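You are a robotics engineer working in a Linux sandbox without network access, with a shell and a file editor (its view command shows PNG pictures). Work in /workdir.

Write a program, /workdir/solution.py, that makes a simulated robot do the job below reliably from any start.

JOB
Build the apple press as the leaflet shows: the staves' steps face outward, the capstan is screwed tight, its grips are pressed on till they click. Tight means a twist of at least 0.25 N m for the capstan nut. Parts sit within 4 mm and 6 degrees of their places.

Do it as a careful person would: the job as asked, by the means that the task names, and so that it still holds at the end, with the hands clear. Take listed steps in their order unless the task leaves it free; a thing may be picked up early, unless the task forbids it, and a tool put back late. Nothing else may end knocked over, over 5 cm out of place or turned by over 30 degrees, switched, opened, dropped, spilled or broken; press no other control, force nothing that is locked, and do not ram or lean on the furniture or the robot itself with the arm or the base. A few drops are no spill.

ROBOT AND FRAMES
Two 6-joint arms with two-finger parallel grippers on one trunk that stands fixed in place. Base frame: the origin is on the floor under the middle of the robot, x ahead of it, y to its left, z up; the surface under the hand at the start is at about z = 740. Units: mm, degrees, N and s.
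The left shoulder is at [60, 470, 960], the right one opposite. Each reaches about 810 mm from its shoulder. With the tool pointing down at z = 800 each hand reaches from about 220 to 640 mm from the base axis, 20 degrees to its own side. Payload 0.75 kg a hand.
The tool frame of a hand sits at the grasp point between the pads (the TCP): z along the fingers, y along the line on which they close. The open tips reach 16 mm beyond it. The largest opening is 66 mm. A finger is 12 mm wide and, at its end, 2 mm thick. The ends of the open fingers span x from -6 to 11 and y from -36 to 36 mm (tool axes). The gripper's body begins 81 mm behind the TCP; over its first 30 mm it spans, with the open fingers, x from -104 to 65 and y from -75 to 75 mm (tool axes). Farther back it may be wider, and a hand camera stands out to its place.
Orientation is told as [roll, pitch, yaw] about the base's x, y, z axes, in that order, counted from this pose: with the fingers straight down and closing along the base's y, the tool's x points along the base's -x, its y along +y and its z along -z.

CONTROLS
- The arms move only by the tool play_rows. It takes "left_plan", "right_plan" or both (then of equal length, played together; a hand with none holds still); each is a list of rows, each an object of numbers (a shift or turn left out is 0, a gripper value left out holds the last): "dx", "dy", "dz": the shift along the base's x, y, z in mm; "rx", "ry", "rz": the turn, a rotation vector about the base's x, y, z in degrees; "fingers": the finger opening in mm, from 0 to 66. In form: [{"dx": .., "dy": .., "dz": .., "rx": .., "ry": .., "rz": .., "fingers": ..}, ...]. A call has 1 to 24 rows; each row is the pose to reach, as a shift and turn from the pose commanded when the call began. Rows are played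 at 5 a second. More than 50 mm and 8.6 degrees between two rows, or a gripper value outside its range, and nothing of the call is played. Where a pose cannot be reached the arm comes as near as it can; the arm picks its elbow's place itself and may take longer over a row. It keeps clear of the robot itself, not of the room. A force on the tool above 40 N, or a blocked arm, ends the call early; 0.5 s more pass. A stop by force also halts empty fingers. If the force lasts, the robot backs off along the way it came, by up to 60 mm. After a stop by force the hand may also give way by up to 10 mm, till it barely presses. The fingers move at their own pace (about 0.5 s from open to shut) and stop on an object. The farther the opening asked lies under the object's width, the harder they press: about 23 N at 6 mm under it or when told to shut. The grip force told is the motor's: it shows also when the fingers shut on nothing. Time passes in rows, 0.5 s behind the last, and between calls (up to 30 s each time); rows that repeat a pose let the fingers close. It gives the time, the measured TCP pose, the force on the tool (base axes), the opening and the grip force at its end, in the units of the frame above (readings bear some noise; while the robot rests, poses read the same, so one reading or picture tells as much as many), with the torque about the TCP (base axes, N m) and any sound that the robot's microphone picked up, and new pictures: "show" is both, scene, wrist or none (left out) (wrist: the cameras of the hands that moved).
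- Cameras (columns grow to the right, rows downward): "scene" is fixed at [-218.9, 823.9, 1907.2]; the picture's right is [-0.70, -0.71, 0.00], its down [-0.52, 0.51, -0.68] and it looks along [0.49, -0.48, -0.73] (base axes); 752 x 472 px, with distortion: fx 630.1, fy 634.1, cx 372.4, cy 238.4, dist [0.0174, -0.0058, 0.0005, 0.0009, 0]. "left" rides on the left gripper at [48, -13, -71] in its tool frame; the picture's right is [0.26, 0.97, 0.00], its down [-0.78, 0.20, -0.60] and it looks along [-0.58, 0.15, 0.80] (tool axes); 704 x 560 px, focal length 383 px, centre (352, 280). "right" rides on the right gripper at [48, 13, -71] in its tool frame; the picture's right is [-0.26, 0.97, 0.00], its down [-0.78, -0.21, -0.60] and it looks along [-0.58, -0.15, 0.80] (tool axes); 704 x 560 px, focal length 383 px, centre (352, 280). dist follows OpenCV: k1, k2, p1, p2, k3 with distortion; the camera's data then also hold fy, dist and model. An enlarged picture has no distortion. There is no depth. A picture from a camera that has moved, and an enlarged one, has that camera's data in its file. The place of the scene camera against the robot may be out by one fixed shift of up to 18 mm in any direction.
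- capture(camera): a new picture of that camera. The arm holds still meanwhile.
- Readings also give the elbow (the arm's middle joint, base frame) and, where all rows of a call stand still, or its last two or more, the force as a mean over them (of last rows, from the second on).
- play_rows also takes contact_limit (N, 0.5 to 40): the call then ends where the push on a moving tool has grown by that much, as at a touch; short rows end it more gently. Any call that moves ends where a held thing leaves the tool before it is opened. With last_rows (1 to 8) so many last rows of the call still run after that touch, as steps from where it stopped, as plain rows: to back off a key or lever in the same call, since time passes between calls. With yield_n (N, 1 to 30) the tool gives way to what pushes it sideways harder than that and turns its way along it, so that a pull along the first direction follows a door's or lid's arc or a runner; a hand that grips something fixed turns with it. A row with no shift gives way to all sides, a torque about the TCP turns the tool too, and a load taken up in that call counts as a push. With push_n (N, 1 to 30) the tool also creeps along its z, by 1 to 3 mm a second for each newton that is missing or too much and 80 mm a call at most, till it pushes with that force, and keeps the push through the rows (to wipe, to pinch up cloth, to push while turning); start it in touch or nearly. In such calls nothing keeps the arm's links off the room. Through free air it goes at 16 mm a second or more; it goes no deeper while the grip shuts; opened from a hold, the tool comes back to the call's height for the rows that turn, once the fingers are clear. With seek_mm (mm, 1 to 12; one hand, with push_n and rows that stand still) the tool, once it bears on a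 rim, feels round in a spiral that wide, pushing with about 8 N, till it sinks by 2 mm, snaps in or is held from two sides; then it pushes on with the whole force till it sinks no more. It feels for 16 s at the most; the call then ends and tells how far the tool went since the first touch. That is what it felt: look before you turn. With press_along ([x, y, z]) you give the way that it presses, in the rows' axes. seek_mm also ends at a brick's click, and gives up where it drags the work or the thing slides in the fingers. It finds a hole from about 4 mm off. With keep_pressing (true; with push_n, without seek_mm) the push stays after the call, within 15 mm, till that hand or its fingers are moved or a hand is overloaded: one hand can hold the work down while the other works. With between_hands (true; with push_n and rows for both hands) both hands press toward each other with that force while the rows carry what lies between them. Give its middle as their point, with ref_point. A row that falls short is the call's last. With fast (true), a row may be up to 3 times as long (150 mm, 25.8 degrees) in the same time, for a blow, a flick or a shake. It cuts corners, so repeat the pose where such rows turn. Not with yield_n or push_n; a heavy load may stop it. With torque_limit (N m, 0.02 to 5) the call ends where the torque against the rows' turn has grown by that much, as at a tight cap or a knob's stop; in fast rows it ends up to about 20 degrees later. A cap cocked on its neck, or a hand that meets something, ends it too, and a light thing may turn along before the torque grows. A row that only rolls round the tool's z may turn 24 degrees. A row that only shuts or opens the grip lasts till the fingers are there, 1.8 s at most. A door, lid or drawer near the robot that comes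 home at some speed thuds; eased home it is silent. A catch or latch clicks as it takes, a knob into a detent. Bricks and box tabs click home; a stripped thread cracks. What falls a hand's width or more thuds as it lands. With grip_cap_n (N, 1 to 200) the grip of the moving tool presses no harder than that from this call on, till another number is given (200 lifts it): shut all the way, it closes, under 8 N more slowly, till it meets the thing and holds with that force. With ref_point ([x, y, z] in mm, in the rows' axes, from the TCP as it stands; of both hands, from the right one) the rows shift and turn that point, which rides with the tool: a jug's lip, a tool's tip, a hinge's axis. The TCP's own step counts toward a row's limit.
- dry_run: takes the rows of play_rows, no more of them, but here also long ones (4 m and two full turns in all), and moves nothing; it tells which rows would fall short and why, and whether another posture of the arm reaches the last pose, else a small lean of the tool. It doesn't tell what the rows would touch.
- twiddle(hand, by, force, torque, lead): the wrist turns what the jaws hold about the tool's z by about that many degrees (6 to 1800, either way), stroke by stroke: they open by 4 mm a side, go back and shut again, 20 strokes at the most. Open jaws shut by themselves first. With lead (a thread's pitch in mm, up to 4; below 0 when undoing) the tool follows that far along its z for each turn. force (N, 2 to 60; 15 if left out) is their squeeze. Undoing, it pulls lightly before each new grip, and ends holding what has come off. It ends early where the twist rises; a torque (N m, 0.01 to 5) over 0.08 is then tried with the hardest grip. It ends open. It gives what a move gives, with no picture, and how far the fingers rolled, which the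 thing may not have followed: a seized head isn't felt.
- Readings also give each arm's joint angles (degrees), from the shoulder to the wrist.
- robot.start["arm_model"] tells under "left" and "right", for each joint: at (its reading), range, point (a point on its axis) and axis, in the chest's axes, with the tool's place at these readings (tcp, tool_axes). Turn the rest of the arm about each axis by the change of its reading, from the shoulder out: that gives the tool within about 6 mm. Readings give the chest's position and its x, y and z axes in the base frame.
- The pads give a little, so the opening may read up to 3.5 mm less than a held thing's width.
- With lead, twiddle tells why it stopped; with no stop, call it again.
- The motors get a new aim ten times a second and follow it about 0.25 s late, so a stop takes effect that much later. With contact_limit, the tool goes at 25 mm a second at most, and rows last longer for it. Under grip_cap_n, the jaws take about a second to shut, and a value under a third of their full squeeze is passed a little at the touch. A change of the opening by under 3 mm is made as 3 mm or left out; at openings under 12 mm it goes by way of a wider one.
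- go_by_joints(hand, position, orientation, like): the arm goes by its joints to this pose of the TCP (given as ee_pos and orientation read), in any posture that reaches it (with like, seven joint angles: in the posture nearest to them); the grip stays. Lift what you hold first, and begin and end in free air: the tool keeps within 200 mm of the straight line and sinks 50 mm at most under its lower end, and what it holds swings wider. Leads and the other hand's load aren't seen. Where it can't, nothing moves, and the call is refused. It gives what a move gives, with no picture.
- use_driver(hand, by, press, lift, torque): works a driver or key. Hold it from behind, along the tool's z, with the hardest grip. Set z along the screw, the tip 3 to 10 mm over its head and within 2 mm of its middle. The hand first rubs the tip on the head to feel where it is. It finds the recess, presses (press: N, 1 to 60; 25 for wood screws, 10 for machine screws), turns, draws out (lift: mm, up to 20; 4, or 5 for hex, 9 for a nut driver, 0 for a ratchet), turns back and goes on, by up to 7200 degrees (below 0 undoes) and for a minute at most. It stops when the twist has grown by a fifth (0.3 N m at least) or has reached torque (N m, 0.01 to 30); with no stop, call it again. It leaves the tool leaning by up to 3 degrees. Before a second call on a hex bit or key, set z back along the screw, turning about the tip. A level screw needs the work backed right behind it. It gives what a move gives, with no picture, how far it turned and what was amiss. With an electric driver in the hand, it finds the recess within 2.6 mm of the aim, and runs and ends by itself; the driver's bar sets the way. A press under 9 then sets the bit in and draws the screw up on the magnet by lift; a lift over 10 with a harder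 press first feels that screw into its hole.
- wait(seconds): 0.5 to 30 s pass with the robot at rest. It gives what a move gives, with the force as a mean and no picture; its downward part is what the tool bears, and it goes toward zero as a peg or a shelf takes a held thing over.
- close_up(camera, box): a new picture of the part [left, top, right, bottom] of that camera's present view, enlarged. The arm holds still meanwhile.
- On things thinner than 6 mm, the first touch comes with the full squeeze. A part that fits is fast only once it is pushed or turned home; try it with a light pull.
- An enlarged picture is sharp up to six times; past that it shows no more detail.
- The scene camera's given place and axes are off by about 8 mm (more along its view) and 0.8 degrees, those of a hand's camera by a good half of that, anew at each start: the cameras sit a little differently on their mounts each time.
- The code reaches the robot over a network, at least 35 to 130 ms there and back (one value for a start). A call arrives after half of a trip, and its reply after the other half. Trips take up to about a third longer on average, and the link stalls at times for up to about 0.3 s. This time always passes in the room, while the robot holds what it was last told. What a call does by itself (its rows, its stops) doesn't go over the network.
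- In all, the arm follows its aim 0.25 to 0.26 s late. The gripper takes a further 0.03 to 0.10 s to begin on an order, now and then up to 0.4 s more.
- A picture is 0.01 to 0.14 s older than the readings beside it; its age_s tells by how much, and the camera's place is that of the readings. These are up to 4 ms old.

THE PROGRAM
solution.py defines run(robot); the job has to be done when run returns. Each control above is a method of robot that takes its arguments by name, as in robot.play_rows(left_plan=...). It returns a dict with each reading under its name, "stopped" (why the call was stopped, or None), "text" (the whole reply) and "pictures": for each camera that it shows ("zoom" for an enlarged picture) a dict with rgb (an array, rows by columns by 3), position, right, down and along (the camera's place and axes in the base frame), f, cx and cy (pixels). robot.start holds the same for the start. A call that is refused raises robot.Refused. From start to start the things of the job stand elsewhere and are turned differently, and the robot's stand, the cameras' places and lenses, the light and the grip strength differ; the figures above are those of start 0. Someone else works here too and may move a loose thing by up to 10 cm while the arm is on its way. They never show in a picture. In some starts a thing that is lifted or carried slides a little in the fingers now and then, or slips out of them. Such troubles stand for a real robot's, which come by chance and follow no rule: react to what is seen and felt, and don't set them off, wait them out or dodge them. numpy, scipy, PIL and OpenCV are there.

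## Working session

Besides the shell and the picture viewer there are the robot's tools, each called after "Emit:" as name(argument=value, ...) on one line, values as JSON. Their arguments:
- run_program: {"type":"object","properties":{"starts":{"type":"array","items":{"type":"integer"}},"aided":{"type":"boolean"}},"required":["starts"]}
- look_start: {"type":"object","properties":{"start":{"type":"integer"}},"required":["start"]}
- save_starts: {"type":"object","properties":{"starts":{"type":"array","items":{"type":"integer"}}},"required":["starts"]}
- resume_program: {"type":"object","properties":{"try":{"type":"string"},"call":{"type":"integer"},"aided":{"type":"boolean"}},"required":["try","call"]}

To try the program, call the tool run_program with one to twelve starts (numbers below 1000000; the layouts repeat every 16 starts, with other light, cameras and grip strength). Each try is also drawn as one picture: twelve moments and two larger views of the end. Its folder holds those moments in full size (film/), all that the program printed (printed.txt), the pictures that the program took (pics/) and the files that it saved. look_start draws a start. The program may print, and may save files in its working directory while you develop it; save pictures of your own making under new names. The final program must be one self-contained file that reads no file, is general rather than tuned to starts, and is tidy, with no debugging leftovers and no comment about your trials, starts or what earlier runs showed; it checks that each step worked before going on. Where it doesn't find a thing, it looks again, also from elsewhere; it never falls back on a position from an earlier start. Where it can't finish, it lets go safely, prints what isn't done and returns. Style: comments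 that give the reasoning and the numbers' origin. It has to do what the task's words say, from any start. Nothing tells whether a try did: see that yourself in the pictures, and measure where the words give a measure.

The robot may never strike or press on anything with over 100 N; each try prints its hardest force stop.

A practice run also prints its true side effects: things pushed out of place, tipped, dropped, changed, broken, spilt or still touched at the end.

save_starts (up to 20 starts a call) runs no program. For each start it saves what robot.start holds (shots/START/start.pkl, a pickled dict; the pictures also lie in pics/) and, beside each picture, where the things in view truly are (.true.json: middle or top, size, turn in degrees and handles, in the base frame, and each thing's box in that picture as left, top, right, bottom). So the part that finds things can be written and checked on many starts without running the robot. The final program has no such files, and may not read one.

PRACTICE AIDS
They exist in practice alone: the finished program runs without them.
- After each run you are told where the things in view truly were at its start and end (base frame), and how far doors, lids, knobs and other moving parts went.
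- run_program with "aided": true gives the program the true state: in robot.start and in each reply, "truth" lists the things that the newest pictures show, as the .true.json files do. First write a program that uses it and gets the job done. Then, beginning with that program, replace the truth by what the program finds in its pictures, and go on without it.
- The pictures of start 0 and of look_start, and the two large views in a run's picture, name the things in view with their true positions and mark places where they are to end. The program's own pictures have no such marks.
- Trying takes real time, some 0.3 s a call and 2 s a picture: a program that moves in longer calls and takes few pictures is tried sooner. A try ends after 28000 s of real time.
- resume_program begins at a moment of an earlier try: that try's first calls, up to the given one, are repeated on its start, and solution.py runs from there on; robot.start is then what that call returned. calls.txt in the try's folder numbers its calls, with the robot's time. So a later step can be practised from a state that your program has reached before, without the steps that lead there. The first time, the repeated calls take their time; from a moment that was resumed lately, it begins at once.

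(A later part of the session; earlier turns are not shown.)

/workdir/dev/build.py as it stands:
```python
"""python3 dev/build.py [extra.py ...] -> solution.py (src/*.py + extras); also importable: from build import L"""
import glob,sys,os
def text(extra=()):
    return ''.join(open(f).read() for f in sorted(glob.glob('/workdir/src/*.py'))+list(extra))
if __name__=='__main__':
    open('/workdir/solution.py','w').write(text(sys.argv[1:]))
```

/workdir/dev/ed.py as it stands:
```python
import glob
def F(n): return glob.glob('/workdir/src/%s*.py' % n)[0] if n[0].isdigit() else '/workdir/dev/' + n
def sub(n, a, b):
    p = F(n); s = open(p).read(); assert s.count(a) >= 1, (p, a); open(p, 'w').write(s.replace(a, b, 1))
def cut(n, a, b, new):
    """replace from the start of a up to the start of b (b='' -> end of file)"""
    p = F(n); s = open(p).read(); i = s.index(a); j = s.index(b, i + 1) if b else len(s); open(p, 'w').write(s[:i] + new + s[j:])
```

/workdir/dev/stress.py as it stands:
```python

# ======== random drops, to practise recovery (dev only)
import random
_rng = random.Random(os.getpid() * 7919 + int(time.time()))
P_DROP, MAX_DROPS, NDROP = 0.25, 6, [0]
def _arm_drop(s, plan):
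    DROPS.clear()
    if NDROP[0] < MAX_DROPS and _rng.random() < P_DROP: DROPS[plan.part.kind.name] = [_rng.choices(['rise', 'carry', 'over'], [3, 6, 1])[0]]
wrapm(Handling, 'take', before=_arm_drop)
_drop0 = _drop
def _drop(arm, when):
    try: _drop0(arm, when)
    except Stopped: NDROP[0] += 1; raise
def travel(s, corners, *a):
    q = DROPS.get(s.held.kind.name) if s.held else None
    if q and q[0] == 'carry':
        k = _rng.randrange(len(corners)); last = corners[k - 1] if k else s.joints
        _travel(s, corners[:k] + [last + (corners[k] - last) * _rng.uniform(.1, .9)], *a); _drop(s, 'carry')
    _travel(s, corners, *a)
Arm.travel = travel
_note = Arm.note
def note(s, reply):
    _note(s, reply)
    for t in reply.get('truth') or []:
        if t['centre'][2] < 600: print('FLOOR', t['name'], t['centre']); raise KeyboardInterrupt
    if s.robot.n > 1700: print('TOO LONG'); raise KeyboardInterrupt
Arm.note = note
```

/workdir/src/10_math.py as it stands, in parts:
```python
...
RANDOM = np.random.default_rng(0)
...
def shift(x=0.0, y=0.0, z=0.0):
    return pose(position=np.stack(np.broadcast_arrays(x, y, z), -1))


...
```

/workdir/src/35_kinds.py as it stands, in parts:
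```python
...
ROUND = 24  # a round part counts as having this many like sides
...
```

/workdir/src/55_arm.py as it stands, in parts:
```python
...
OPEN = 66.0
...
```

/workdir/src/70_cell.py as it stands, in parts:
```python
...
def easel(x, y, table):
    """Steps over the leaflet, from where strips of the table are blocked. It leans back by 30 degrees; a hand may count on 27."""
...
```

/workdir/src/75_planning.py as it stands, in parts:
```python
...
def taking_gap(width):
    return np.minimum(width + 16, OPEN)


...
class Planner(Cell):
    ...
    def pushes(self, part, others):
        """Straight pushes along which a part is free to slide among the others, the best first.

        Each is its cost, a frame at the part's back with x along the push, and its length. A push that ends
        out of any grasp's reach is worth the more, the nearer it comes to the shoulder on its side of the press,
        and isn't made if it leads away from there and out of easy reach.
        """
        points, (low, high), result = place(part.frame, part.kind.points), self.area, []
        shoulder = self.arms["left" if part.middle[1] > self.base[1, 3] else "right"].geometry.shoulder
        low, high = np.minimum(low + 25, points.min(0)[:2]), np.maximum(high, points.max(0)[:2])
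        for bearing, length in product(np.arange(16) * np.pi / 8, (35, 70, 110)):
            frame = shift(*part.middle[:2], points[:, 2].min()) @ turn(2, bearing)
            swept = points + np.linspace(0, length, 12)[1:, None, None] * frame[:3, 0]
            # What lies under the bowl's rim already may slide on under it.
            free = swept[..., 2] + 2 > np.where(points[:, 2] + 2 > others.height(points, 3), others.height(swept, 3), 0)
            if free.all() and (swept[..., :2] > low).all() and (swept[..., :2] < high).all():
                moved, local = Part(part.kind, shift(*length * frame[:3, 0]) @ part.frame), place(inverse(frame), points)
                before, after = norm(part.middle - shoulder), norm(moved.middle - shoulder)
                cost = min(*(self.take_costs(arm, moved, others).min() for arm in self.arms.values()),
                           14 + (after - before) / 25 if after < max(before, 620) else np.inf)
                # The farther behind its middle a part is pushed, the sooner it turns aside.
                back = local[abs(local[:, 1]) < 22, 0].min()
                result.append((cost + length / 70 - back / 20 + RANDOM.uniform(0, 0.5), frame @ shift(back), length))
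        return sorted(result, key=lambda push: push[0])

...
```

```bash
cd /workdir && cat > /tmp/e.py <<'E'
from ed import *
sub('75','np.minimum(width + 16, OPEN)','np.minimum(width + 12, OPEN)')
sub('75','''                # The farther behind its middle a part is pushed, the sooner it turns aside.
                back = local[abs(local[:, 1]) < 22, 0].min()
                result.append((cost + length / 70 - back / 20 + RANDOM.uniform(0, 0.5), frame @ shift(back), length))
''','''                # The farther behind its middle a part is pushed, the sooner it turns aside; a round one rolls across its axis.
                back = local[abs(local[:, 1]) < 22, 0].min()
                cost += length / 70 - back / 20 + 12 * (part.kind.sides == ROUND) * (frame[:3, 0] @ part.frame[:3, 2]) ** 2
                result.append((cost + RANDOM.uniform(0, 0.5), frame @ shift(back), length))
''')
E
dev/x /tmp/e.py; cat dev/p2.py; for r in 042_start61 038_start45 042_start54 038_start38 040_start56 040_start57 040_start59; do timeout 200 dev/x p2.py $r 2>&1 | tail -12 | cut -c1-250; done
```

```text
from world import *
import sys
class Dry(Job):
    def take(s,plan):
        s.arm=plan.arm; plan.arm.held=Part(plan.part.kind,plan.in_hand); s.loose.remove(plan.part); s.remap()
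        s.log.append('%s%s%.1f'%(plan.part.kind.name.split()[-1][:3],plan.arm.hand[0].upper(),plan.cost)+('w%d'%plan.width if plan.part.kind is NUT else ''))
    def lay_down(s,arm,spot): s.loose.append(Part(arm.held.kind,spot)); arm.held=None; s.remap(); s.log[-1]+='>%d,%d'%tuple(spot[:2,3])
    def insert(s,plan,seats,entry,rest,support=None):
        g=(np.eye(4) if support is None else support.frame)@seats
        return g[apart(plan.part.kind,s.base@g,plan.goal).argmin()]
    def leave(s,arm,seat,rise): s.built.append(Part(arm.held.kind,seat)); arm.held=None; s.remap()
    def release(s,arm,parts,frame,rise): parts.append(Part(arm.held.kind,frame)); arm.held=None; s.remap()
    def go(s,*a): pass
    def check_hold(s,*a): pass
    def lose(s,part): s.log.append('SHOVE>%d,%d'%tuple(part.middle[:2])); s.remap()
    def find(s,kind,every=0): return [p for p in s.loose if p.kind is kind]
    def recover(s): raise Trouble('stop')
    def screw_down(s): s.built[-1].frame=shift(z=NUT_SEAT)@turn(2,RANDOM.uniform(0,6)); s.remap(); s.tight=True
    def press_grip(s): s.clicked+=1
    def poise(s,*a):
        try: Job.poise(s,*a)
        except Trouble as t: s.log.append('POISE FAIL')
        raise Trouble('end')
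for m in ('slide','settle','rise'): setattr(Arm,m,lambda *a,**k:None)
if __name__=='__main__':
  for n in sys.argv[1:]:
    if n.isdigit(): c=world(int(n),Dry)
    else: c=ck(sorted(glob.glob('/workdir/runs/%s/ck_*.pkl'%n))[0]); c.__class__=Dry; c.last_seen={}; c.within_reach=c.tight=c.tried=c.centred=False; c.clicked=0
    c.log=[]; t=time.time()
    if len([p for p in c.loose if p.kind is GRIP])<2: c.loose.append(Part(GRIP,c.free_spots(GRIP,c.arms['right'])[0])); c.remap()
    try:
        while 1: name,f=c.todo()[0]; f()
    except Trouble as e: c.log.append('' if str(e)=='end' else 'FAIL '+name+str(e))
    print(n,'%.0fs'%(time.time()-t),' '.join(c.log),flush=True)
042_start61 17s plaR1.4 boaR1.2 bloR1.2 bloR1.2 colR2.5 staL4.0 staL1.6 staR4.5>358,-226 staR1.1 staL4.2>313,-136 staR1.0 staL1.3 staL1.4 staR1.7 staL1.9 hooL2.6 nutR1.3w29 griR1.4 griR6.1>400,-211 griR1.5 
038_start45 16s plaR1.5 boaR1.3 bloR1.2 bloR1.2 colR2.5 staL4.1 staL1.6 staR4.6>359,-227 staR1.2 staL4.2>314,-137 staR1.0 staL1.3 staL1.4 staR1.7 staL2.0 hooL2.6 nutR1.3w29 griR2.5 griR5.9>405,-204 griR1.7 
042_start54 17s griR7.2>407,-220 plaR1.4 boaR1.2 bloR1.1 bloR1.4 colR2.2 staL4.1 staL1.6 staL4.8>312,-139 staR1.3 staL4.4>312,-139 staR1.0 staL1.3 staL1.4 staR1.7 staL2.0 hooL2.7 nutR1.4w29 griR1.5 griR2.2 
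038_start38 16s griR7.0>400,-203 plaR1.5 boaR1.4 bloR1.1 bloR1.4 colR2.2 staL4.4 staL1.6 staL4.9>313,-139 staR1.3 staL4.3>313,-139 staR1.0 staL1.3 staL1.4 staR1.7 staL2.0 hooL2.6 nutR1.4w29 griR1.2 griR2.2 
040_start56 17s staR3.9 SHOVE>652,-272 plaR1.7 boaR1.9 bloR1.1 bloR1.3 colR2.2 staR5.3>376,-238 staR1.9 staL3.2 staL2.5 staL5.3>393,-227 staR1.6 staL5.2>376,-178 staR1.3 staL1.6 staR1.6 staL2.6 hooL3.5 nutR1.4w29 griR1.5 griR4.5>508,-446 griR1.5 
040_start57 22s staL2.4 SHOVE>567,-14 staL3.3 SHOVE>616,24 plaL1.5 boaL2.4 bloL0.9 bloR4.0>400,5 bloL1.0 colL3.2 staL1.3 staL1.5 staL1.0 staL1.0 staL1.0 staL1.3 staL1.5 staL1.6 hooL2.2 nutR5.9w8>445,-10 nutL1.3w29 griR4.8>398,-79 griL1.5 griR5.3>474,
040_start59 13s staL3.3 SHOVE>550,-39 plaR2.9 boaR2.3 bloL1.0 bloL1.1 colR4.9 staL1.6 staL1.3 staL1.0 staL1.0 staL1.1 staL2.0 staL1.7 staL2.9 hooL2.4 nutR2.5w8 griR1.5 griR2.8 
```

```bash
cd /workdir
sed -i 's/P_DROP, MAX_DROPS, NDROP = 0.25, 6/P_DROP, MAX_DROPS, NDROP = 0.2, 4/' dev/stress.py; python3 dev/build.py dev/hook.py dev/trace.py dev/stress.py && python3 -m py_compile solution.py
```

```text
(no output)
```

Emit:
run_program(starts=[77,70,72,73,75,79,64,67], aided=true)

```text
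start 77: the program ran to its end; ended at 2254 s after 891 calls; force stops 0; side effects: none; picture: runs/044_start77/film.png
truly, at the start (base frame, mm): strainer plate middle [452.0, -312.0, 747.0], turned -14.0 degrees; pressing board middle [504.0, -508.0, 754.0], turned 129.0 degrees; spacer block middle [361.0, -515.0, 753.0], turned 84.0 degrees; spacer block middle [319.0, 13.0, 753.0], turned -20.0 degrees; thrust collar middle [601.0, -142.0, 744.0], turned 111.0 degrees; stave middle [296.0, 240.0, 798.0], turned -90.0 degrees; stave middle [296.0, 160.0, 798.0], turned -90.0 degrees; stave middle [342.0, 240.0, 798.0], turned -90.0 degrees; stave middle [342.0, 160.0, 798.0], turned -90.0 degrees; stave middle [388.0, 240.0, 798.0], turned -90.0 degrees; stave middle [388.0, 160.0, 798.0], turned -90.0 degrees; stave middle [434.0, 240.0, 798.0], turned -90.0 degrees; stave middle [434.0, 160.0, 798.0], turned -90.0 degrees; basket hoop middle [622.0, 325.0, 748.0], turned -53.0 degrees; capstan nut middle [599.0, -312.0, 757.0], turned -122.0 degrees; capstan grip middle [734.0, -320.0, 753.0], turned 65.0 degrees
truly, at the end (base frame, mm): pressing board middle [484.0, -50.0, 820.0], turned -111.0 degrees; spacer block middle [485.0, -51.0, 847.0], turned 0.0 degrees; spacer block middle [486.0, -50.0, 873.0], turned 10.0 degrees; thrust collar middle [485.0, -51.0, 890.0], turned 126.0 degrees; stave middle [551.0, -50.0, 844.0], turned 90.0 degrees; stave middle [485.0, 15.0, 845.0], turned 180.0 degrees; stave middle [532.0, -4.0, 844.0], turned 135.0 degrees; stave middle [438.0, -97.0, 845.0], turned -45.0 degrees; stave middle [531.0, -97.0, 844.0], turned 45.0 degrees; stave middle [419.0, -50.0, 844.0], turned -90.0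 degrees; stave middle [485.0, -116.0, 844.0], turned 0.0 degrees; stave middle [438.0, -4.0, 844.0], turned -135.0 degrees; basket hoop middle [485.0, -50.0, 889.0], turned -45.0 degrees; capstan nut middle [485.0, -50.0, 912.0], turned -173.0 degrees; capstan grip middle [545.0, -43.0, 934.0], turned 179.0 degrees; capstan grip middle [425.0, -58.0, 934.0], turned -92.0 degrees
   push [0. 0. 0.] [5.9, 3.9, 1.3] [428.7 -74.3 927.8] {'snap'}
    #885 wind True
checkpoint 887 
== #887 t=2242 cpu=142 centre the basket (1)
     fit sight_base base 0.38/183 [-0. -0. -0.] [-0.  0.  0.]
     fit refit basket hoop 0.69/343 [-0.2  0.1 -0.7] [0.1 0.1 0.3]
     refit True [-0.2  0.1 88.3] yaw 45.3 [ 0.1 -0.1]
checkpoint 889 
The press is built.
                                                                                                                                                                                                                                                                                                                                                                                                                                                                                                                                                                                                                                                                                                                                                                                                                                                                                                                                                                                                                                                                                                                                                                                                                                                                                                                                                                                                                                                                                                                                                                                                                                                                                                                      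                                                                                                                                                                                                                                                                                                                                                                                                                                                              
END left 0 calls 891 cpu 143 MB 641

start 70: the program ran to its end; ended at 3628 s after 1302 calls; force stops 0; side effects: none; picture: runs/044_start70/film.png
truly, at the start (base frame, mm): strainer plate middle [341.0, -224.0, 747.0], turned 20.0 degrees; pressing board middle [488.0, -385.0, 754.0], turned 179.0 degrees; spacer block middle [494.0, -255.0, 753.0], turned -107.0 degrees; spacer block middle [356.0, -2.0, 753.0], turned -84.0 degrees; thrust collar middle [645.0, -301.0, 744.0], turned 62.0 degrees; stave middle [296.0, 240.0, 798.0], turned -90.0 degrees; stave middle [296.0, 160.0, 798.0], turned -90.0 degrees; stave middle [342.0, 240.0, 798.0], turned -90.0 degrees; stave middle [342.0, 160.0, 798.0], turned -90.0 degrees; stave middle [388.0, 240.0, 798.0], turned -90.0 degrees; stave middle [388.0, 160.0, 798.0], turned -90.0 degrees; stave middle [434.0, 240.0, 798.0], turned -90.0 degrees; stave middle [434.0, 160.0, 798.0], turned -90.0 degrees; basket hoop middle [543.0, 311.0, 748.0], turned 176.0 degrees; capstan nut middle [601.0, -168.0, 757.0], turned 62.0 degrees; capstan grip middle [721.0, -253.0, 753.0], turned 148.0 degrees
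truly, at the end (base frame, mm): pressing board middle [485.0, -51.0, 820.0], turned -20.0 degrees; spacer block middle [485.0, -50.0, 847.0], turned -140.0 degrees; spacer block middle [484.0, -50.0, 873.0], turned 125.0 degrees; thrust collar middle [485.0, -50.0, 890.0], turned 91.0 degrees; stave middle [551.0, -50.0, 845.0], turned 90.0 degrees; stave middle [438.0, -3.0, 844.0], turned -135.0 degrees; stave middle [485.0, 16.0, 844.0], turned 180.0 degrees; stave middle [419.0, -50.0, 844.0], turned -90.0 degrees; stave middle [531.0, -3.0, 844.0], turned 135.0 degrees; stave middle [532.0, -96.0, 845.0], turned 45.0 degrees; stave middle [485.0, -116.0, 844.0], turned 0.0 degrees; stave middle [438.0, -97.0, 844.0], turned -45.0 degrees; basket hoop middle [485.0, -50.0, 889.0], turned -180.0 degrees; capstan nut middle [485.0, -50.0, 912.0], turned 33.0 degrees; capstan grip middle [535.0, -17.0, 934.0], turned 178.0 degrees
 0. 0.] [-3.5, -3.4, -3.0] [441.7 -96.7 924.5] {'snap'}
    #1296 wind True
checkpoint 1298 
== #1298 t=3617 cpu=339 centre the basket (1)
     fit sight_base base 0.57/174 [-0.2  0.1 -0.1] [ 0. -0.  0.]
     fit refit basket hoop 0.75/363 [-0.5  0.7 -0.3] [0.2 0.1 0.7]
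     refit True [-0.5  0.7 88.7] yaw 45.7 [ 0.1 -0.2]
checkpoint 1300 
The press is built.
                                                                                                                                                                                                                                                                                                                                                                                                                                                                                                                                                                                                                                                                                                                                                                                                                                                                                                                                                                                                                                                                                                                                                                                                                                                                                                                                                                                                                                                                                                                                                                                                                                                                                                                                                                                                                                                                                                                                                                                                                                                                                                                                                                                    
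END left 0 calls 1302 cpu 339 MB 689

start 72: the program ran to its end; ended at 2564 s after 979 calls; force stops 0; side effects: none; picture: runs/044_start72/film.png
truly, at the start (base frame, mm): strainer plate middle [374.0, -238.0, 747.0], turned 117.0 degrees; pressing board middle [405.0, -445.0, 754.0], turned -90.0 degrees; spacer block middle [565.0, -256.0, 753.0], turned -136.0 degrees; spacer block middle [315.0, -415.0, 753.0], turned 178.0 degrees; thrust collar middle [601.0, -467.0, 744.0], turned -158.0 degrees; stave middle [346.0, 190.0, 798.0], turned -90.0 degrees; stave middle [346.0, 110.0, 798.0], turned -90.0 degrees; stave middle [392.0, 190.0, 798.0], turned -90.0 degrees; stave middle [392.0, 110.0, 798.0], turned -90.0 degrees; stave middle [438.0, 190.0, 798.0], turned -90.0 degrees; stave middle [438.0, 110.0, 798.0], turned -90.0 degrees; stave middle [484.0, 190.0, 798.0], turned -90.0 degrees; stave middle [484.0, 110.0, 798.0], turned -90.0 degrees; basket hoop middle [606.0, 271.0, 748.0], turned 8.0 degrees; capstan nut middle [652.0, -575.0, 757.0], turned -41.0 degrees; capstan grip middle [641.0, -168.0, 753.0], turned 164.0 degrees
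truly, at the end (base frame, mm): pressing board middle [534.0, -100.0, 820.0], turned -149.0 degrees; spacer block middle [534.0, -100.0, 847.0], turned 179.0 degrees; spacer block middle [534.0, -101.0, 873.0], turned -17.0 degrees; thrust collar middle [535.0, -101.0, 890.0], turned -81.0 degrees; stave middle [581.0, -54.0, 844.0], turned 135.0 degrees; stave middle [489.0, -53.0, 844.0], turned -135.0 degrees; stave middle [535.0, -35.0, 844.0], turned 180.0 degrees; stave middle [582.0, -147.0, 845.0], turned 45.0 degrees; stave middle [601.0, -101.0, 845.0], turned 90.0 degrees; stave middle [535.0, -166.0, 844.0], turned 0.0 degrees; stave middle [488.0, -147.0, 845.0], turned -45.0 degrees; stave middle [472.0, -100.0, 845.0], turned -90.0 degrees; basket hoop middle [534.0, -100.0, 889.0], turned 0.0 degrees; capstan nut middle [535.0, -100.0, 912.0], turned 4.0 degrees; capstan grip middle [595.0, -96.0, 934.0], turned -48.0 degrees; capstan grip middle [475.0, -105.0, 934.0], turned -95.0 degrees
h [0. 0. 0.] [2.5, 2.4, -0.7] [ 489.9 -109.2  927.5] {'snap'}
    #973 wind True
checkpoint 975 
== #975 t=2553 cpu=162 centre the basket (1)
     fit sight_base base 0.62/77 [-0.4  0.2 -0. ] [ 0. -0. -0.]
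     fit refit basket hoop 0.69/421 [-0.9  1.1 -0.1] [-0.   0.1  0.1]
     refit True [-0.9  1.1 88.9] yaw 0.1 [0.1 0. ]
checkpoint 977 
The press is built.
                                                                                                                                                                                                                                                                                                                                                                                                                                                                                                                                                                                                                                                                                                                                                                                                                                                                                                                                                                                                                                                                                                                                                                                                                                                                                                                                                                                                                                                                                                                                                                                                                                                                                                                                                                                                                                                                                                                                                                                                                                                                                                                                                                                    
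END left 0 calls 979 cpu 163 MB 642

start 73: the program ran to its end; ended at 2546 s after 949 calls; force stops 0; side effects: none; picture: runs/044_start73/film.png
truly, at the start (base frame, mm): strainer plate middle [455.0, 15.0, 747.0], turned -7.0 degrees; pressing board middle [439.0, -134.0, 754.0], turned -88.0 degrees; spacer block middle [392.0, 142.0, 753.0], turned 124.0 degrees; spacer block middle [640.0, -328.0, 753.0], turned 13.0 degrees; thrust collar middle [334.0, -171.0, 744.0], turned 130.0 degrees; stave middle [346.0, 490.0, 798.0], turned -90.0 degrees; stave middle [346.0, 410.0, 798.0], turned -90.0 degrees; stave middle [392.0, 490.0, 798.0], turned -90.0 degrees; stave middle [392.0, 410.0, 798.0], turned -90.0 degrees; stave middle [438.0, 490.0, 798.0], turned -90.0 degrees; stave middle [438.0, 410.0, 798.0], turned -90.0 degrees; stave middle [484.0, 490.0, 798.0], turned -90.0 degrees; stave middle [484.0, 410.0, 798.0], turned -90.0 degrees; basket hoop middle [692.0, 503.0, 748.0], turned -8.0 degrees; capstan nut middle [670.0, 83.0, 757.0], turned 86.0 degrees; capstan grip middle [654.0, -214.0, 753.0], turned -35.0 degrees
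truly, at the end (base frame, mm): strainer plate middle [604.0, 533.0, 759.0], turned 143.0 degrees; pressing board middle [439.0, -134.0, 754.0], turned -88.0 degrees; spacer block middle [392.0, 142.0, 753.0], turned 124.0 degrees; spacer block middle [640.0, -328.0, 753.0], turned 13.0 degrees; thrust collar middle [334.0, -171.0, 744.0], turned 130.0 degrees; stave middle [346.0, 490.0, 798.0], turned -90.0 degrees; stave middle [346.0, 410.0, 798.0], turned -90.0 degrees; stave middle [392.0, 490.0, 798.0], turned -90.0 degrees; stave middle [392.0, 410.0, 798.0], turned -90.0 degrees; stave middle [439.0, 491.0, 798.0], turned -90.0 degrees; stave middle [438.0, 410.0, 798.0], turned -90.0 degrees; stave middle [549.0, 232.0, 809.0], turned -73.0 degrees; stave middle [484.0, 410.0, 798.0], turned -90.0 degrees; basket hoop middle [693.0, 503.0, 748.0], turned -8.0 degrees; capstan nut middle [635.0, 54.0, 757.0], turned 113.0 degrees; capstan grip middle [654.0, -214.0, 753.0], turned -35.0 degrees
ave in a slot; stand a stave in a slot; stand a stave in a slot; stand a stave in a slot; stand a stave in a slot; stand a stave in a slot; stand a stave in a slot; put the hoop on the staves; put the capstan nut on the spindle; screw the capstan nut tight; put a grip on the capstan; put a grip on the capstan; try the nut with the grips on; centre the basket.
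                                                                                                                                                                                                                                                                                                                                                                                                                                                                                                                                                                                                                                                                                                                                                                                                                                                                                                                                                                                                                                                                                                                                                                                                                                                                                                                                                                                                                                                                                                                                                                                                                                                                                                                                                                                                                                                                                                                                                                                                                                                                                                                                                                                    
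END left 20 calls 949 cpu 226 MB 646

start 75: the program ran to its end; ended at 1491 s after 565 calls; force stops 0; side effects: none; picture: runs/044_start75/film.png
truly, at the start (base frame, mm): strainer plate middle [352.0, -260.0, 747.0], turned 155.0 degrees; pressing board middle [723.0, -356.0, 754.0], turned 15.0 degrees; spacer block middle [317.0, 140.0, 753.0], turned -127.0 degrees; spacer block middle [358.0, -7.0, 753.0], turned -91.0 degrees; thrust collar middle [638.0, 48.0, 744.0], turned -61.0 degrees; stave middle [296.0, 390.0, 798.0], turned -90.0 degrees; stave middle [296.0, 310.0, 798.0], turned -90.0 degrees; stave middle [342.0, 390.0, 798.0], turned -90.0 degrees; stave middle [342.0, 310.0, 798.0], turned -90.0 degrees; stave middle [388.0, 390.0, 798.0], turned -90.0 degrees; stave middle [388.0, 310.0, 798.0], turned -90.0 degrees; stave middle [434.0, 390.0, 798.0], turned -90.0 degrees; stave middle [434.0, 310.0, 798.0], turned -90.0 degrees; basket hoop middle [691.0, 357.0, 748.0], turned -126.0 degrees; capstan nut middle [562.0, -90.0, 757.0], turned 166.0 degrees; capstan grip middle [485.0, -346.0, 753.0], turned 138.0 degrees
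truly, at the end (base frame, mm): pressing board middle [485.0, 99.0, 820.0], turned 37.0 degrees; spacer block middle [484.0, 100.0, 847.0], turned 37.0 degrees; spacer block middle [484.0, 100.0, 873.0], turned -143.0 degrees; thrust collar middle [485.0, 101.0, 890.0], turned -47.0 degrees; stave middle [485.0, 34.0, 844.0], turned 0.0 degrees; stave middle [531.0, 53.0, 844.0], turned 45.0 degrees; stave middle [438.0, 146.0, 844.0], turned -135.0 degrees; stave middle [419.0, 100.0, 844.0], turned -90.0 degrees; stave middle [531.0, 146.0, 844.0], turned 135.0 degrees; stave middle [551.0, 101.0, 844.0], turned 90.0 degrees; basket hoop middle [691.0, 357.0, 748.0], turned -126.0 degrees; capstan nut middle [562.0, -90.0, 757.0], turned 166.0 degrees; capstan grip middle [485.0, -346.0, 753.0], turned 138.0 degrees; capstan grip middle [574.0, -216.0, 753.0], turned -82.0 degrees
)
  #563 SHOVE stave [595. 136. 749.] None
Trying to stand a stave in a slot: no hand can get at the stave.
checkpoint 563 trouble
Not done: stand a stave in a slot; put the hoop on the staves; put the capstan nut on the spindle; screw the capstan nut tight; put a grip on the capstan; put a grip on the capstan; try the nut with the grips on; centre the basket.
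                                                                                                                                                                                                                                                                                                                                                                                                                                                                                                                                                                                                                                                                                                                                                                                                                                                                                                                                                                                                                                                                                                                                                                                                                                                                                                                                                                                                                                                                                                                                                                                                                                                                                                                                                                                                                                                                                                                                                                                                                                                                                                                                                                                    
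END left 8 calls 565 cpu 160 MB 597

start 79: the program ran to its end; ended at 4277 s after 1520 calls; force stops 0; side effects: none; picture: runs/044_start79/film.png
truly, at the start (base frame, mm): strainer plate middle [387.0, 145.0, 747.0], turned -79.0 degrees; pressing board middle [396.0, -118.0, 754.0], turned -69.0 degrees; spacer block middle [543.0, -65.0, 753.0], turned -133.0 degrees; spacer block middle [434.0, -360.0, 753.0], turned -155.0 degrees; thrust collar middle [644.0, -51.0, 744.0], turned 81.0 degrees; stave middle [346.0, 390.0, 798.0], turned -90.0 degrees; stave middle [346.0, 310.0, 798.0], turned -90.0 degrees; stave middle [392.0, 390.0, 798.0], turned -90.0 degrees; stave middle [392.0, 310.0, 798.0], turned -90.0 degrees; stave middle [438.0, 390.0, 798.0], turned -90.0 degrees; stave middle [438.0, 310.0, 798.0], turned -90.0 degrees; stave middle [484.0, 390.0, 798.0], turned -90.0 degrees; stave middle [484.0, 310.0, 798.0], turned -90.0 degrees; basket hoop middle [660.0, 455.0, 748.0], turned 94.0 degrees; capstan nut middle [584.0, -325.0, 757.0], turned 117.0 degrees; capstan grip middle [441.0, -236.0, 753.0], turned 122.0 degrees
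truly, at the end (base frame, mm): pressing board middle [534.0, 100.0, 820.0], turned 21.0 degrees; spacer block middle [534.0, 100.0, 873.0], turned -73.0 degrees; thrust collar middle [534.0, 100.0, 890.0], turned 10.0 degrees; stave middle [488.0, 54.0, 844.0], turned -45.0 degrees; stave middle [581.0, 53.0, 845.0], turned 45.0 degrees; stave middle [535.0, 34.0, 844.0], turned 1.0 degrees; stave middle [466.0, 101.0, 845.0], turned -90.0 degrees; stave middle [534.0, 164.0, 845.0], turned -180.0 degrees; stave middle [579.0, 144.0, 845.0], turned 135.0 degrees; stave middle [490.0, 145.0, 845.0], turned -135.0 degrees; basket hoop middle [529.0, 96.0, 889.0], turned 45.0 degrees; capstan nut middle [535.0, 100.0, 912.0], turned 83.0 degrees; capstan grip middle [634.0, -104.0, 752.0], turned 44.0 degrees; capstan grip middle [587.0, -209.0, 753.0], turned 77.0 degrees
)
  #1467 SEARCH capstan nut (110, 300, 1000) [0. 0. 0.]
  #1517 SEARCHED False False False cpu 337
Trying to put the capstan nut on the spindle: the capstan nut isn't to be found.
checkpoint 1517 trouble
Not done: put the capstan nut on the spindle; press the grip on till it clicks; put a grip on the capstan; try the nut with the grips on; centre the basket.
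                                                                                                                                                                                                                                                                                                                                                                                                                                                                                                                                                                                                                                                                                                                                                                                                                                                                                                                                                                                                                                                                                                                                                                                                                                                                                                                                                                                                                                                                                                                                                                                                                                                                                                                                                                                                                                                                                                                                                                                                                                                                                                                                                                                    
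END left 5 calls 1520 cpu 337 MB 705

start 64: the program ran to its end; ended at 2241 s after 897 calls; force stops 0; side effects: none; picture: runs/044_start64/film.png
truly, at the start (base frame, mm): strainer plate middle [299.0, 220.0, 747.0], turned 135.0 degrees; pressing board middle [392.0, -161.0, 754.0], turned -76.0 degrees; spacer block middle [314.0, 22.0, 753.0], turned 87.0 degrees; spacer block middle [560.0, -266.0, 753.0], turned 31.0 degrees; thrust collar middle [512.0, -105.0, 744.0], turned 137.0 degrees; stave middle [296.0, 440.0, 798.0], turned -90.0 degrees; stave middle [296.0, 360.0, 798.0], turned -90.0 degrees; stave middle [342.0, 440.0, 798.0], turned -90.0 degrees; stave middle [342.0, 360.0, 798.0], turned -90.0 degrees; stave middle [388.0, 440.0, 798.0], turned -90.0 degrees; stave middle [388.0, 360.0, 798.0], turned -90.0 degrees; stave middle [434.0, 440.0, 798.0], turned -90.0 degrees; stave middle [434.0, 360.0, 798.0], turned -90.0 degrees; basket hoop middle [533.0, 467.0, 748.0], turned -173.0 degrees; capstan nut middle [591.0, 20.0, 757.0], turned -89.0 degrees; capstan grip middle [379.0, -309.0, 753.0], turned 144.0 degrees
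truly, at the end (base frame, mm): pressing board middle [484.0, 150.0, 820.0], turned -69.0 degrees; spacer block middle [486.0, 150.0, 847.0], turned 25.0 degrees; spacer block middle [486.0, 150.0, 873.0], turned 143.0 degrees; thrust collar middle [484.0, 150.0, 890.0], turned 91.0 degrees; stave middle [485.0, 83.0, 844.0], turned 0.0 degrees; stave middle [419.0, 150.0, 844.0], turned -90.0 degrees; stave middle [485.0, 216.0, 844.0], turned 180.0 degrees; stave middle [531.0, 103.0, 844.0], turned 45.0 degrees; stave middle [532.0, 196.0, 845.0], turned 135.0 degrees; stave middle [438.0, 196.0, 844.0], turned -135.0 degrees; stave middle [438.0, 103.0, 844.0], turned -45.0 degrees; stave middle [551.0, 150.0, 844.0], turned 90.0 degrees; basket hoop middle [486.0, 150.0, 889.0], turned -135.0 degrees; capstan nut middle [485.0, 150.0, 912.0], turned -84.0 degrees; capstan grip middle [491.0, 90.0, 934.0], turned -160.0 degrees; capstan grip middle [479.0, 209.0, 934.0], turned 176.0 degrees
push [0. 0. 0.] [2.3, -4.4, 1.8] [459.1 201.1 926.3] {'snap'}
    #891 wind True
checkpoint 893 
== #893 t=2230 cpu=155 centre the basket (1)
     fit sight_base base 0.58/129 [ 0.  -0.  -0.1] [ 0. -0. -0.]
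     fit refit basket hoop 0.68/366 [ 0.9  0.  -0.5] [-0.   0.   0.1]
     refit True [ 0.9  0.  88.5] yaw 45.1 [0. 0.]
checkpoint 895 
The press is built.
                                                                                                                                                                                                                                                                                                                                                                                                                                                                                                                                                                                                                                                                                                                                                                                                                                                                                                                                                                                                                                                                                                                                                                                                                                                                                                                                                                                                                                                                                                                                                                                                                                                                                                                                                                                                                                                                                                                                                                                                                                                                                                                                                                                    
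END left 0 calls 897 cpu 156 MB 615

start 67: the program ran to its end; ended at 2106 s after 897 calls; force stops 0; side effects: none; picture: runs/044_start67/film.png
truly, at the start (base frame, mm): strainer plate middle [347.0, -44.0, 747.0], turned -94.0 degrees; pressing board middle [507.0, -55.0, 754.0], turned 114.0 degrees; spacer block middle [304.0, 179.0, 753.0], turned -30.0 degrees; spacer block middle [542.0, -262.0, 753.0], turned 38.0 degrees; thrust collar middle [362.0, 58.0, 744.0], turned 89.0 degrees; stave middle [296.0, 440.0, 798.0], turned -90.0 degrees; stave middle [296.0, 360.0, 798.0], turned -90.0 degrees; stave middle [342.0, 440.0, 798.0], turned -90.0 degrees; stave middle [342.0, 360.0, 798.0], turned -90.0 degrees; stave middle [388.0, 440.0, 798.0], turned -90.0 degrees; stave middle [388.0, 360.0, 798.0], turned -90.0 degrees; stave middle [434.0, 440.0, 798.0], turned -90.0 degrees; stave middle [434.0, 360.0, 798.0], turned -90.0 degrees; basket hoop middle [564.0, 416.0, 748.0], turned 41.0 degrees; capstan nut middle [346.0, -256.0, 757.0], turned -95.0 degrees; capstan grip middle [469.0, -173.0, 753.0], turned 153.0 degrees
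truly, at the end (base frame, mm): pressing board middle [485.0, 151.0, 820.0], turned 20.0 degrees; spacer block middle [485.0, 150.0, 847.0], turned 137.0 degrees; spacer block middle [485.0, 149.0, 873.0], turned 125.0 degrees; thrust collar middle [485.0, 151.0, 890.0], turned 75.0 degrees; stave middle [486.0, 84.0, 845.0], turned 0.0 degrees; stave middle [439.0, 103.0, 845.0], turned -44.0 degrees; stave middle [419.0, 150.0, 845.0], turned -90.0 degrees; stave middle [532.0, 103.0, 844.0], turned 45.0 degrees; stave middle [485.0, 216.0, 844.0], turned 180.0 degrees; stave middle [439.0, 196.0, 844.0], turned -135.0 degrees; stave middle [532.0, 196.0, 845.0], turned 135.0 degrees; stave middle [550.0, 150.0, 845.0], turned 90.0 degrees; basket hoop middle [486.0, 151.0, 889.0], turned -44.0 degrees; capstan nut middle [485.0, 150.0, 912.0], turned 156.0 degrees; capstan grip middle [430.0, 175.0, 934.0], turned 100.0 degrees; capstan grip middle [540.0, 125.0, 934.0], turned -115.0 degrees
 [-0.2 -0.3]
     fit refit basket hoop 0.93/43 [-2.4 -0.1 -0.1] [-0.  -0.1 -0.3]
     refit True [ 0.7  0.7 88.1] yaw -44.3 [-0.3 -0.2]
     fit sight_base base 0.49/170 [-0.3 -0.1  0. ] [ 0. -0. -0.]
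     fit refit basket hoop 0.73/402 [-0.  -0.1  0.4] [-0.   0.1  0.1]
     refit True [ 0.6  0.6 88.6] yaw -44.2 [-0.2 -0.2]
checkpoint 895 
The press is built.
                                                                                                                                                                                                                                                                                                                                                                                                                                                                                                                                                                                                                                                                                                                                                                                                                                                                                                                                                                                                                                                                                                                                                                                                                                                                                                                                                                                                                                                                                                                                                                                                                                                                                                                                                                                                                                                                                                                                                                                                                                                                                                                                                                                    
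END left 0 calls 897 cpu 108 MB 592
```

```bash
cd /workdir; N=400 W=150 dev/sm 044_start73 | grep -v -E 'plaus|^checkpoint' | sed 's/np.float64//; s/array//' | head -48
```

```text
#### 044_start73
== #0 t=0 cpu=1 look over the table (22)
    observe changed [('pressing board', [439.0, -136.0, 740.0]), ('strainer plate', [458.0, 12.0, 738.0]), ('basket hoop', [698.0, 499.0, 739.0]), ('c
== #65 t=186 cpu=20 bring the parts within reach (21)
  #65 SHOVE capstan nut [672.  81. 756.] ('left', (10.8), ([-30., -72.]), 'stave')
  #65 SHOVE capstan grip [597.  57. 753.] ('left', (6.2), ([-30., -72.]), 'stave')
  #77 INJECTED DROP carry [613. 251. 855.]
Trying to bring the parts within reach: injected drop.
== #79 t=238 cpu=26 bring the parts within reach (21)
  #79 SHOVE capstan nut [672.  81. 756.] ('left', (10.5), ([-30., -72.]), 'stave')
  #79 SHOVE capstan grip [597.  57. 753.] ('left', (5.8), ([-30., -72.]), 'stave')
  #111 SEARCH capstan grip (110, 220) [549.  -6. 752.]
  #124 SEARCHED True [549.3   0.6 749.3] [-1.    0.    0.04] cpu 36
  #124 SHOVE capstan nut [672.  81. 756.] ('left', (9.5), ([-55., -55.]), 'stave')
  #159 SEARCH capstan nut (110, 220) [617.  26. 739.]
  #172 SEARCHED True [636.8  51.4 737.5] [-0. -0.  1.] cpu 44
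  #172 SHOVE capstan nut [637.  51. 755.] None
Trying to bring the parts within reach: no hand can get at the capstan nut.
== #172 t=512 cpu=46 bring the parts within reach (21)
  #172 SHOVE capstan nut [637.  51. 755.] None
Trying to bring the parts within reach: no hand can get at the capstan nut.
== #172 t=512 cpu=48 bring the parts within reach (21)
  #172 SHOVE capstan nut [637.  51. 755.] None
Trying to bring the parts within reach: no hand can get at the capstan nut.
== #172 t=512 cpu=50 bring the parts within reach (21)
  #172 SHOVE capstan nut [637.  51. 755.] None
Trying to bring the parts within reach: no hand can get at the capstan nut.
== #172 t=512 cpu=53 bring the parts within reach (21)
  #172 SHOVE capstan nut [637.  51. 755.] None
Trying to bring the parts within reach: no hand can get at the capstan nut.
== #172 t=512 cpu=55 bring the parts within reach (21)
  #172 SHOVE capstan nut [637.  51. 755.] None
Trying to bring the parts within reach: no hand can get at the capstan nut.
== #172 t=512 cpu=57 bring the parts within reach (21)
  #172 SHOVE capstan nut [637.  51. 755.] None
Trying to bring the parts within reach: no hand can get at the capstan nut.
== #172 t=512 cpu=59 put the strainer plate on the spindle (20)
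Trying to put the strainer plate on the spindle: the strainer plate isn't seen in its place.
== #209 t=622 cpu=63 put the strainer plate on the spindle (20)
  #209 SEARCH strainer plate (110, 220) [538. 197. 792.]
  #229 SEARCHED True [538.3 197.7 812.9] [-0.15  0.    0.99] cpu 70
  #229 plan strainer plate left RELAY>[546. 645.] [0. 0. 1.] 35.0 w 28 at [538. 198. 813.] lean 41/50
Trying to put the strainer plate on the spindle: the strainer plate isn't seen in its place.
== #280 t=805 cpu=78 put the strainer plate on the spindle (20)
  #280 SEARCH strainer plate (110, 220) [538. 197. 792.]
  #297 SEARCHED True [539.3 197.6 811.7] [-0.15  0.    0.99] cpu 85
  #297 plan strainer plate left RELAY>[546. 645.] [0. 0. 1.] 35.2 w 28 at [539. 198. 812.] lean 39/30
Trying to put the strainer plate on the spindle: the strainer plate doesn't sit in its place.
```

```bash
cd /workdir && grep -v '^ *$' runs/044_start79/printed.txt | sed 's/np.float64//; s/array//' | awk '/capstan nut on/{f=1} f' | grep -vE '^ +(settle|push|fit measure|fit approach) |^checkpoint [0-9]+ $' | cut -c1-140 | awk '/put a grip/{g=1} g' | head -60
```

```text
== #722 t=1819 cpu=107 put a grip on the capstan (4)
  #722 plan capstan grip right final 1.5 w 25 at [ 429. -214.  750.] lean 10/78
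     fit check_hold capstan grip 0.84/107 [-0.4  1.2  1.5] [ 0.3  0.2 -1.3]
    #736 taken gap 23.6
     fit check_hold capstan grip 0.91/161 [-0.5 -0.2 -0.1] [-0.2  0.7  0. ]
     fit refit capstan nut 0.60/41 [ 0.7 -2.7  7.1] [-1.3  0.7  2.2]
     refit True [  1.1  -2.6 110. ] yaw 76.6 [1.  1.5]
     fit check_hold capstan grip 0.91/165 [0.1 0.  0. ] [ 0.1 -0.1  0. ]
     fit refit capstan nut 0.56/40 [ 0.8 -4.   4.8] [-0.5  0.4  2.7]
     refit True [  1.9  -6.6 114.8] yaw 79.3 [1.3 2. ]
     fit check_hold capstan grip 0.92/162 [-0. -0.  0.] [-0.1  0.   0. ]
     fit refit capstan nut 0.57/45 [ 0.8 -1.3  7. ] [-1.6  0.6  1.5]
     refit True [  2.7  -7.9 121.8] yaw 80.8 [1.8 3.6]
    #750 down [-0.4  0.8  0.7] gap 23.6
     fit refit capstan grip 0.72/43 [-0.2 -1.1  2.1] [ 0.6 -0.1 -0. ]
     refit True [ -6.6 -67.  146.2] yaw 20.7 [1.7 3. ]
== #753 t=1882 cpu=109 press the grip on till it clicks (4)
     fit refit capstan nut 0.27/256 [-0.3 -0.9  0.4] [ 2.2  0.  12.8]
     refit False [  2.7  -7.9 121.8] yaw 80.8 [1.8 3.6]
     fit refit capstan nut 0.25/329 [0.6 0.6 3.9] [ -2.8  -1.7 -40.6]
     refit False [  2.7  -7.9 121.8] yaw 80.8 [1.8 3.6]
     fit refit capstan nut 0.27/262 [ 0.2 -0.2  3. ] [1.4 0.2 9.3]
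     refit False [  2.7  -7.9 121.8] yaw 80.8 [1.8 3.6]
Trying to press the grip on till it clicks: the capstan nut isn't seen on the spindle.
checkpoint 776 trouble
== #776 t=1936 cpu=110 put the capstan nut on the spindle (5)
  #776 SEARCH capstan nut (110, 220) [531.  98. 913.]
     plaus 0.53  0.64/961 3 [527. 106. 896.] [0. 0. 1.]
     plaus 0.47  0.61/631 3 [527. 106. 917.] [-0.02  0.05 -1.  ]
     plaus 0.38  0.50/1605 5 [527. 106. 895.] [-0.01  0.    1.  ]
  #799 SEARCHED False False False cpu 119
  #799 SEARCH capstan nut (110, 300, 1000) [531.  98. 913.]
     plaus 0.51  0.63/917 3 [528. 106. 893.] [-0.01  0.01  1.  ]
     plaus 0.44  0.57/1524 5 [528. 106. 893.] [ 0. -0.  1.]
     plaus 0.60  0.68/558 3 [526. 106. 893.] [-0.01  0.01  1.  ]
     plaus 0.50  0.47/419 3 [533. 125. 913.] [0.11 0.03 0.99]
     plaus 0.51  0.49/454 3 [533. 128. 915.] [0.11 0.06 0.99]
     plaus 0.42  0.54/1471 5 [528. 106. 892.] [ 0. -0.  1.]
     plaus 0.26  0.45/1018 5 [528. 106. 915.] [ 0.07  0.   -1.  ]
  #856 SEARCHED False False False cpu 138
Trying to put the capstan nut on the spindle: the capstan nut isn't to be found.
checkpoint 856 trouble
== #856 t=2189 cpu=138 put the capstan nut on the spindle (5)
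  #856 SEARCH capstan nut (110, 300, 1000) [0. 0. 0.]
     plaus 0.41  0.53/845 3 [527. 105. 893.] [-0.01  0.01  1.  ]
     plaus 0.44  0.56/1470 5 [527. 107. 895.] [ 0.   -0.01  1.  ]
     plaus 0.33  0.27/171 3 [550. 137. 904.] [0.99 0.08 0.12]
     plaus 0.29  0.24/188 3 [523. 149. 903.] [-0.99  0.11 -0.08]
     plaus 0.49  0.46/214 3 [544. 139. 898.] [-1.    0.05  0.05]
     plaus 0.44  0.56/1467 5 [527. 107. 895.] [ 0.   -0.01  1.  ]
  #910 SEARCHED False False False cpu 158
Trying to put the capstan nut on the spindle: the capstan nut isn't to be found.
checkpoint 910 trouble
== #910 t=2365 cpu=159 put the capstan nut on the spindle (5)
  #910 SEARCH capstan nut (110, 300, 1000) [0. 0. 0.]
     plaus 0.42  0.56/880 3 [528. 106. 893.] [0.01 0.01 1.  ]
     plaus 0.42  0.57/853 3 [528. 106. 893.] [0.01 0.   1.  ]
     plaus 0.46  0.58/1445 5 [528. 105. 893.] [ 0.01 -0.    1.  ]
     plaus 0.36  0.52/1025 5 [528. 105. 915.] [-0.02  0.01 -1.  ]
  #934 SEARCHED True [527.8 105.2 893. ] [ 0.01 -0.    1.  ] cpu 168
```

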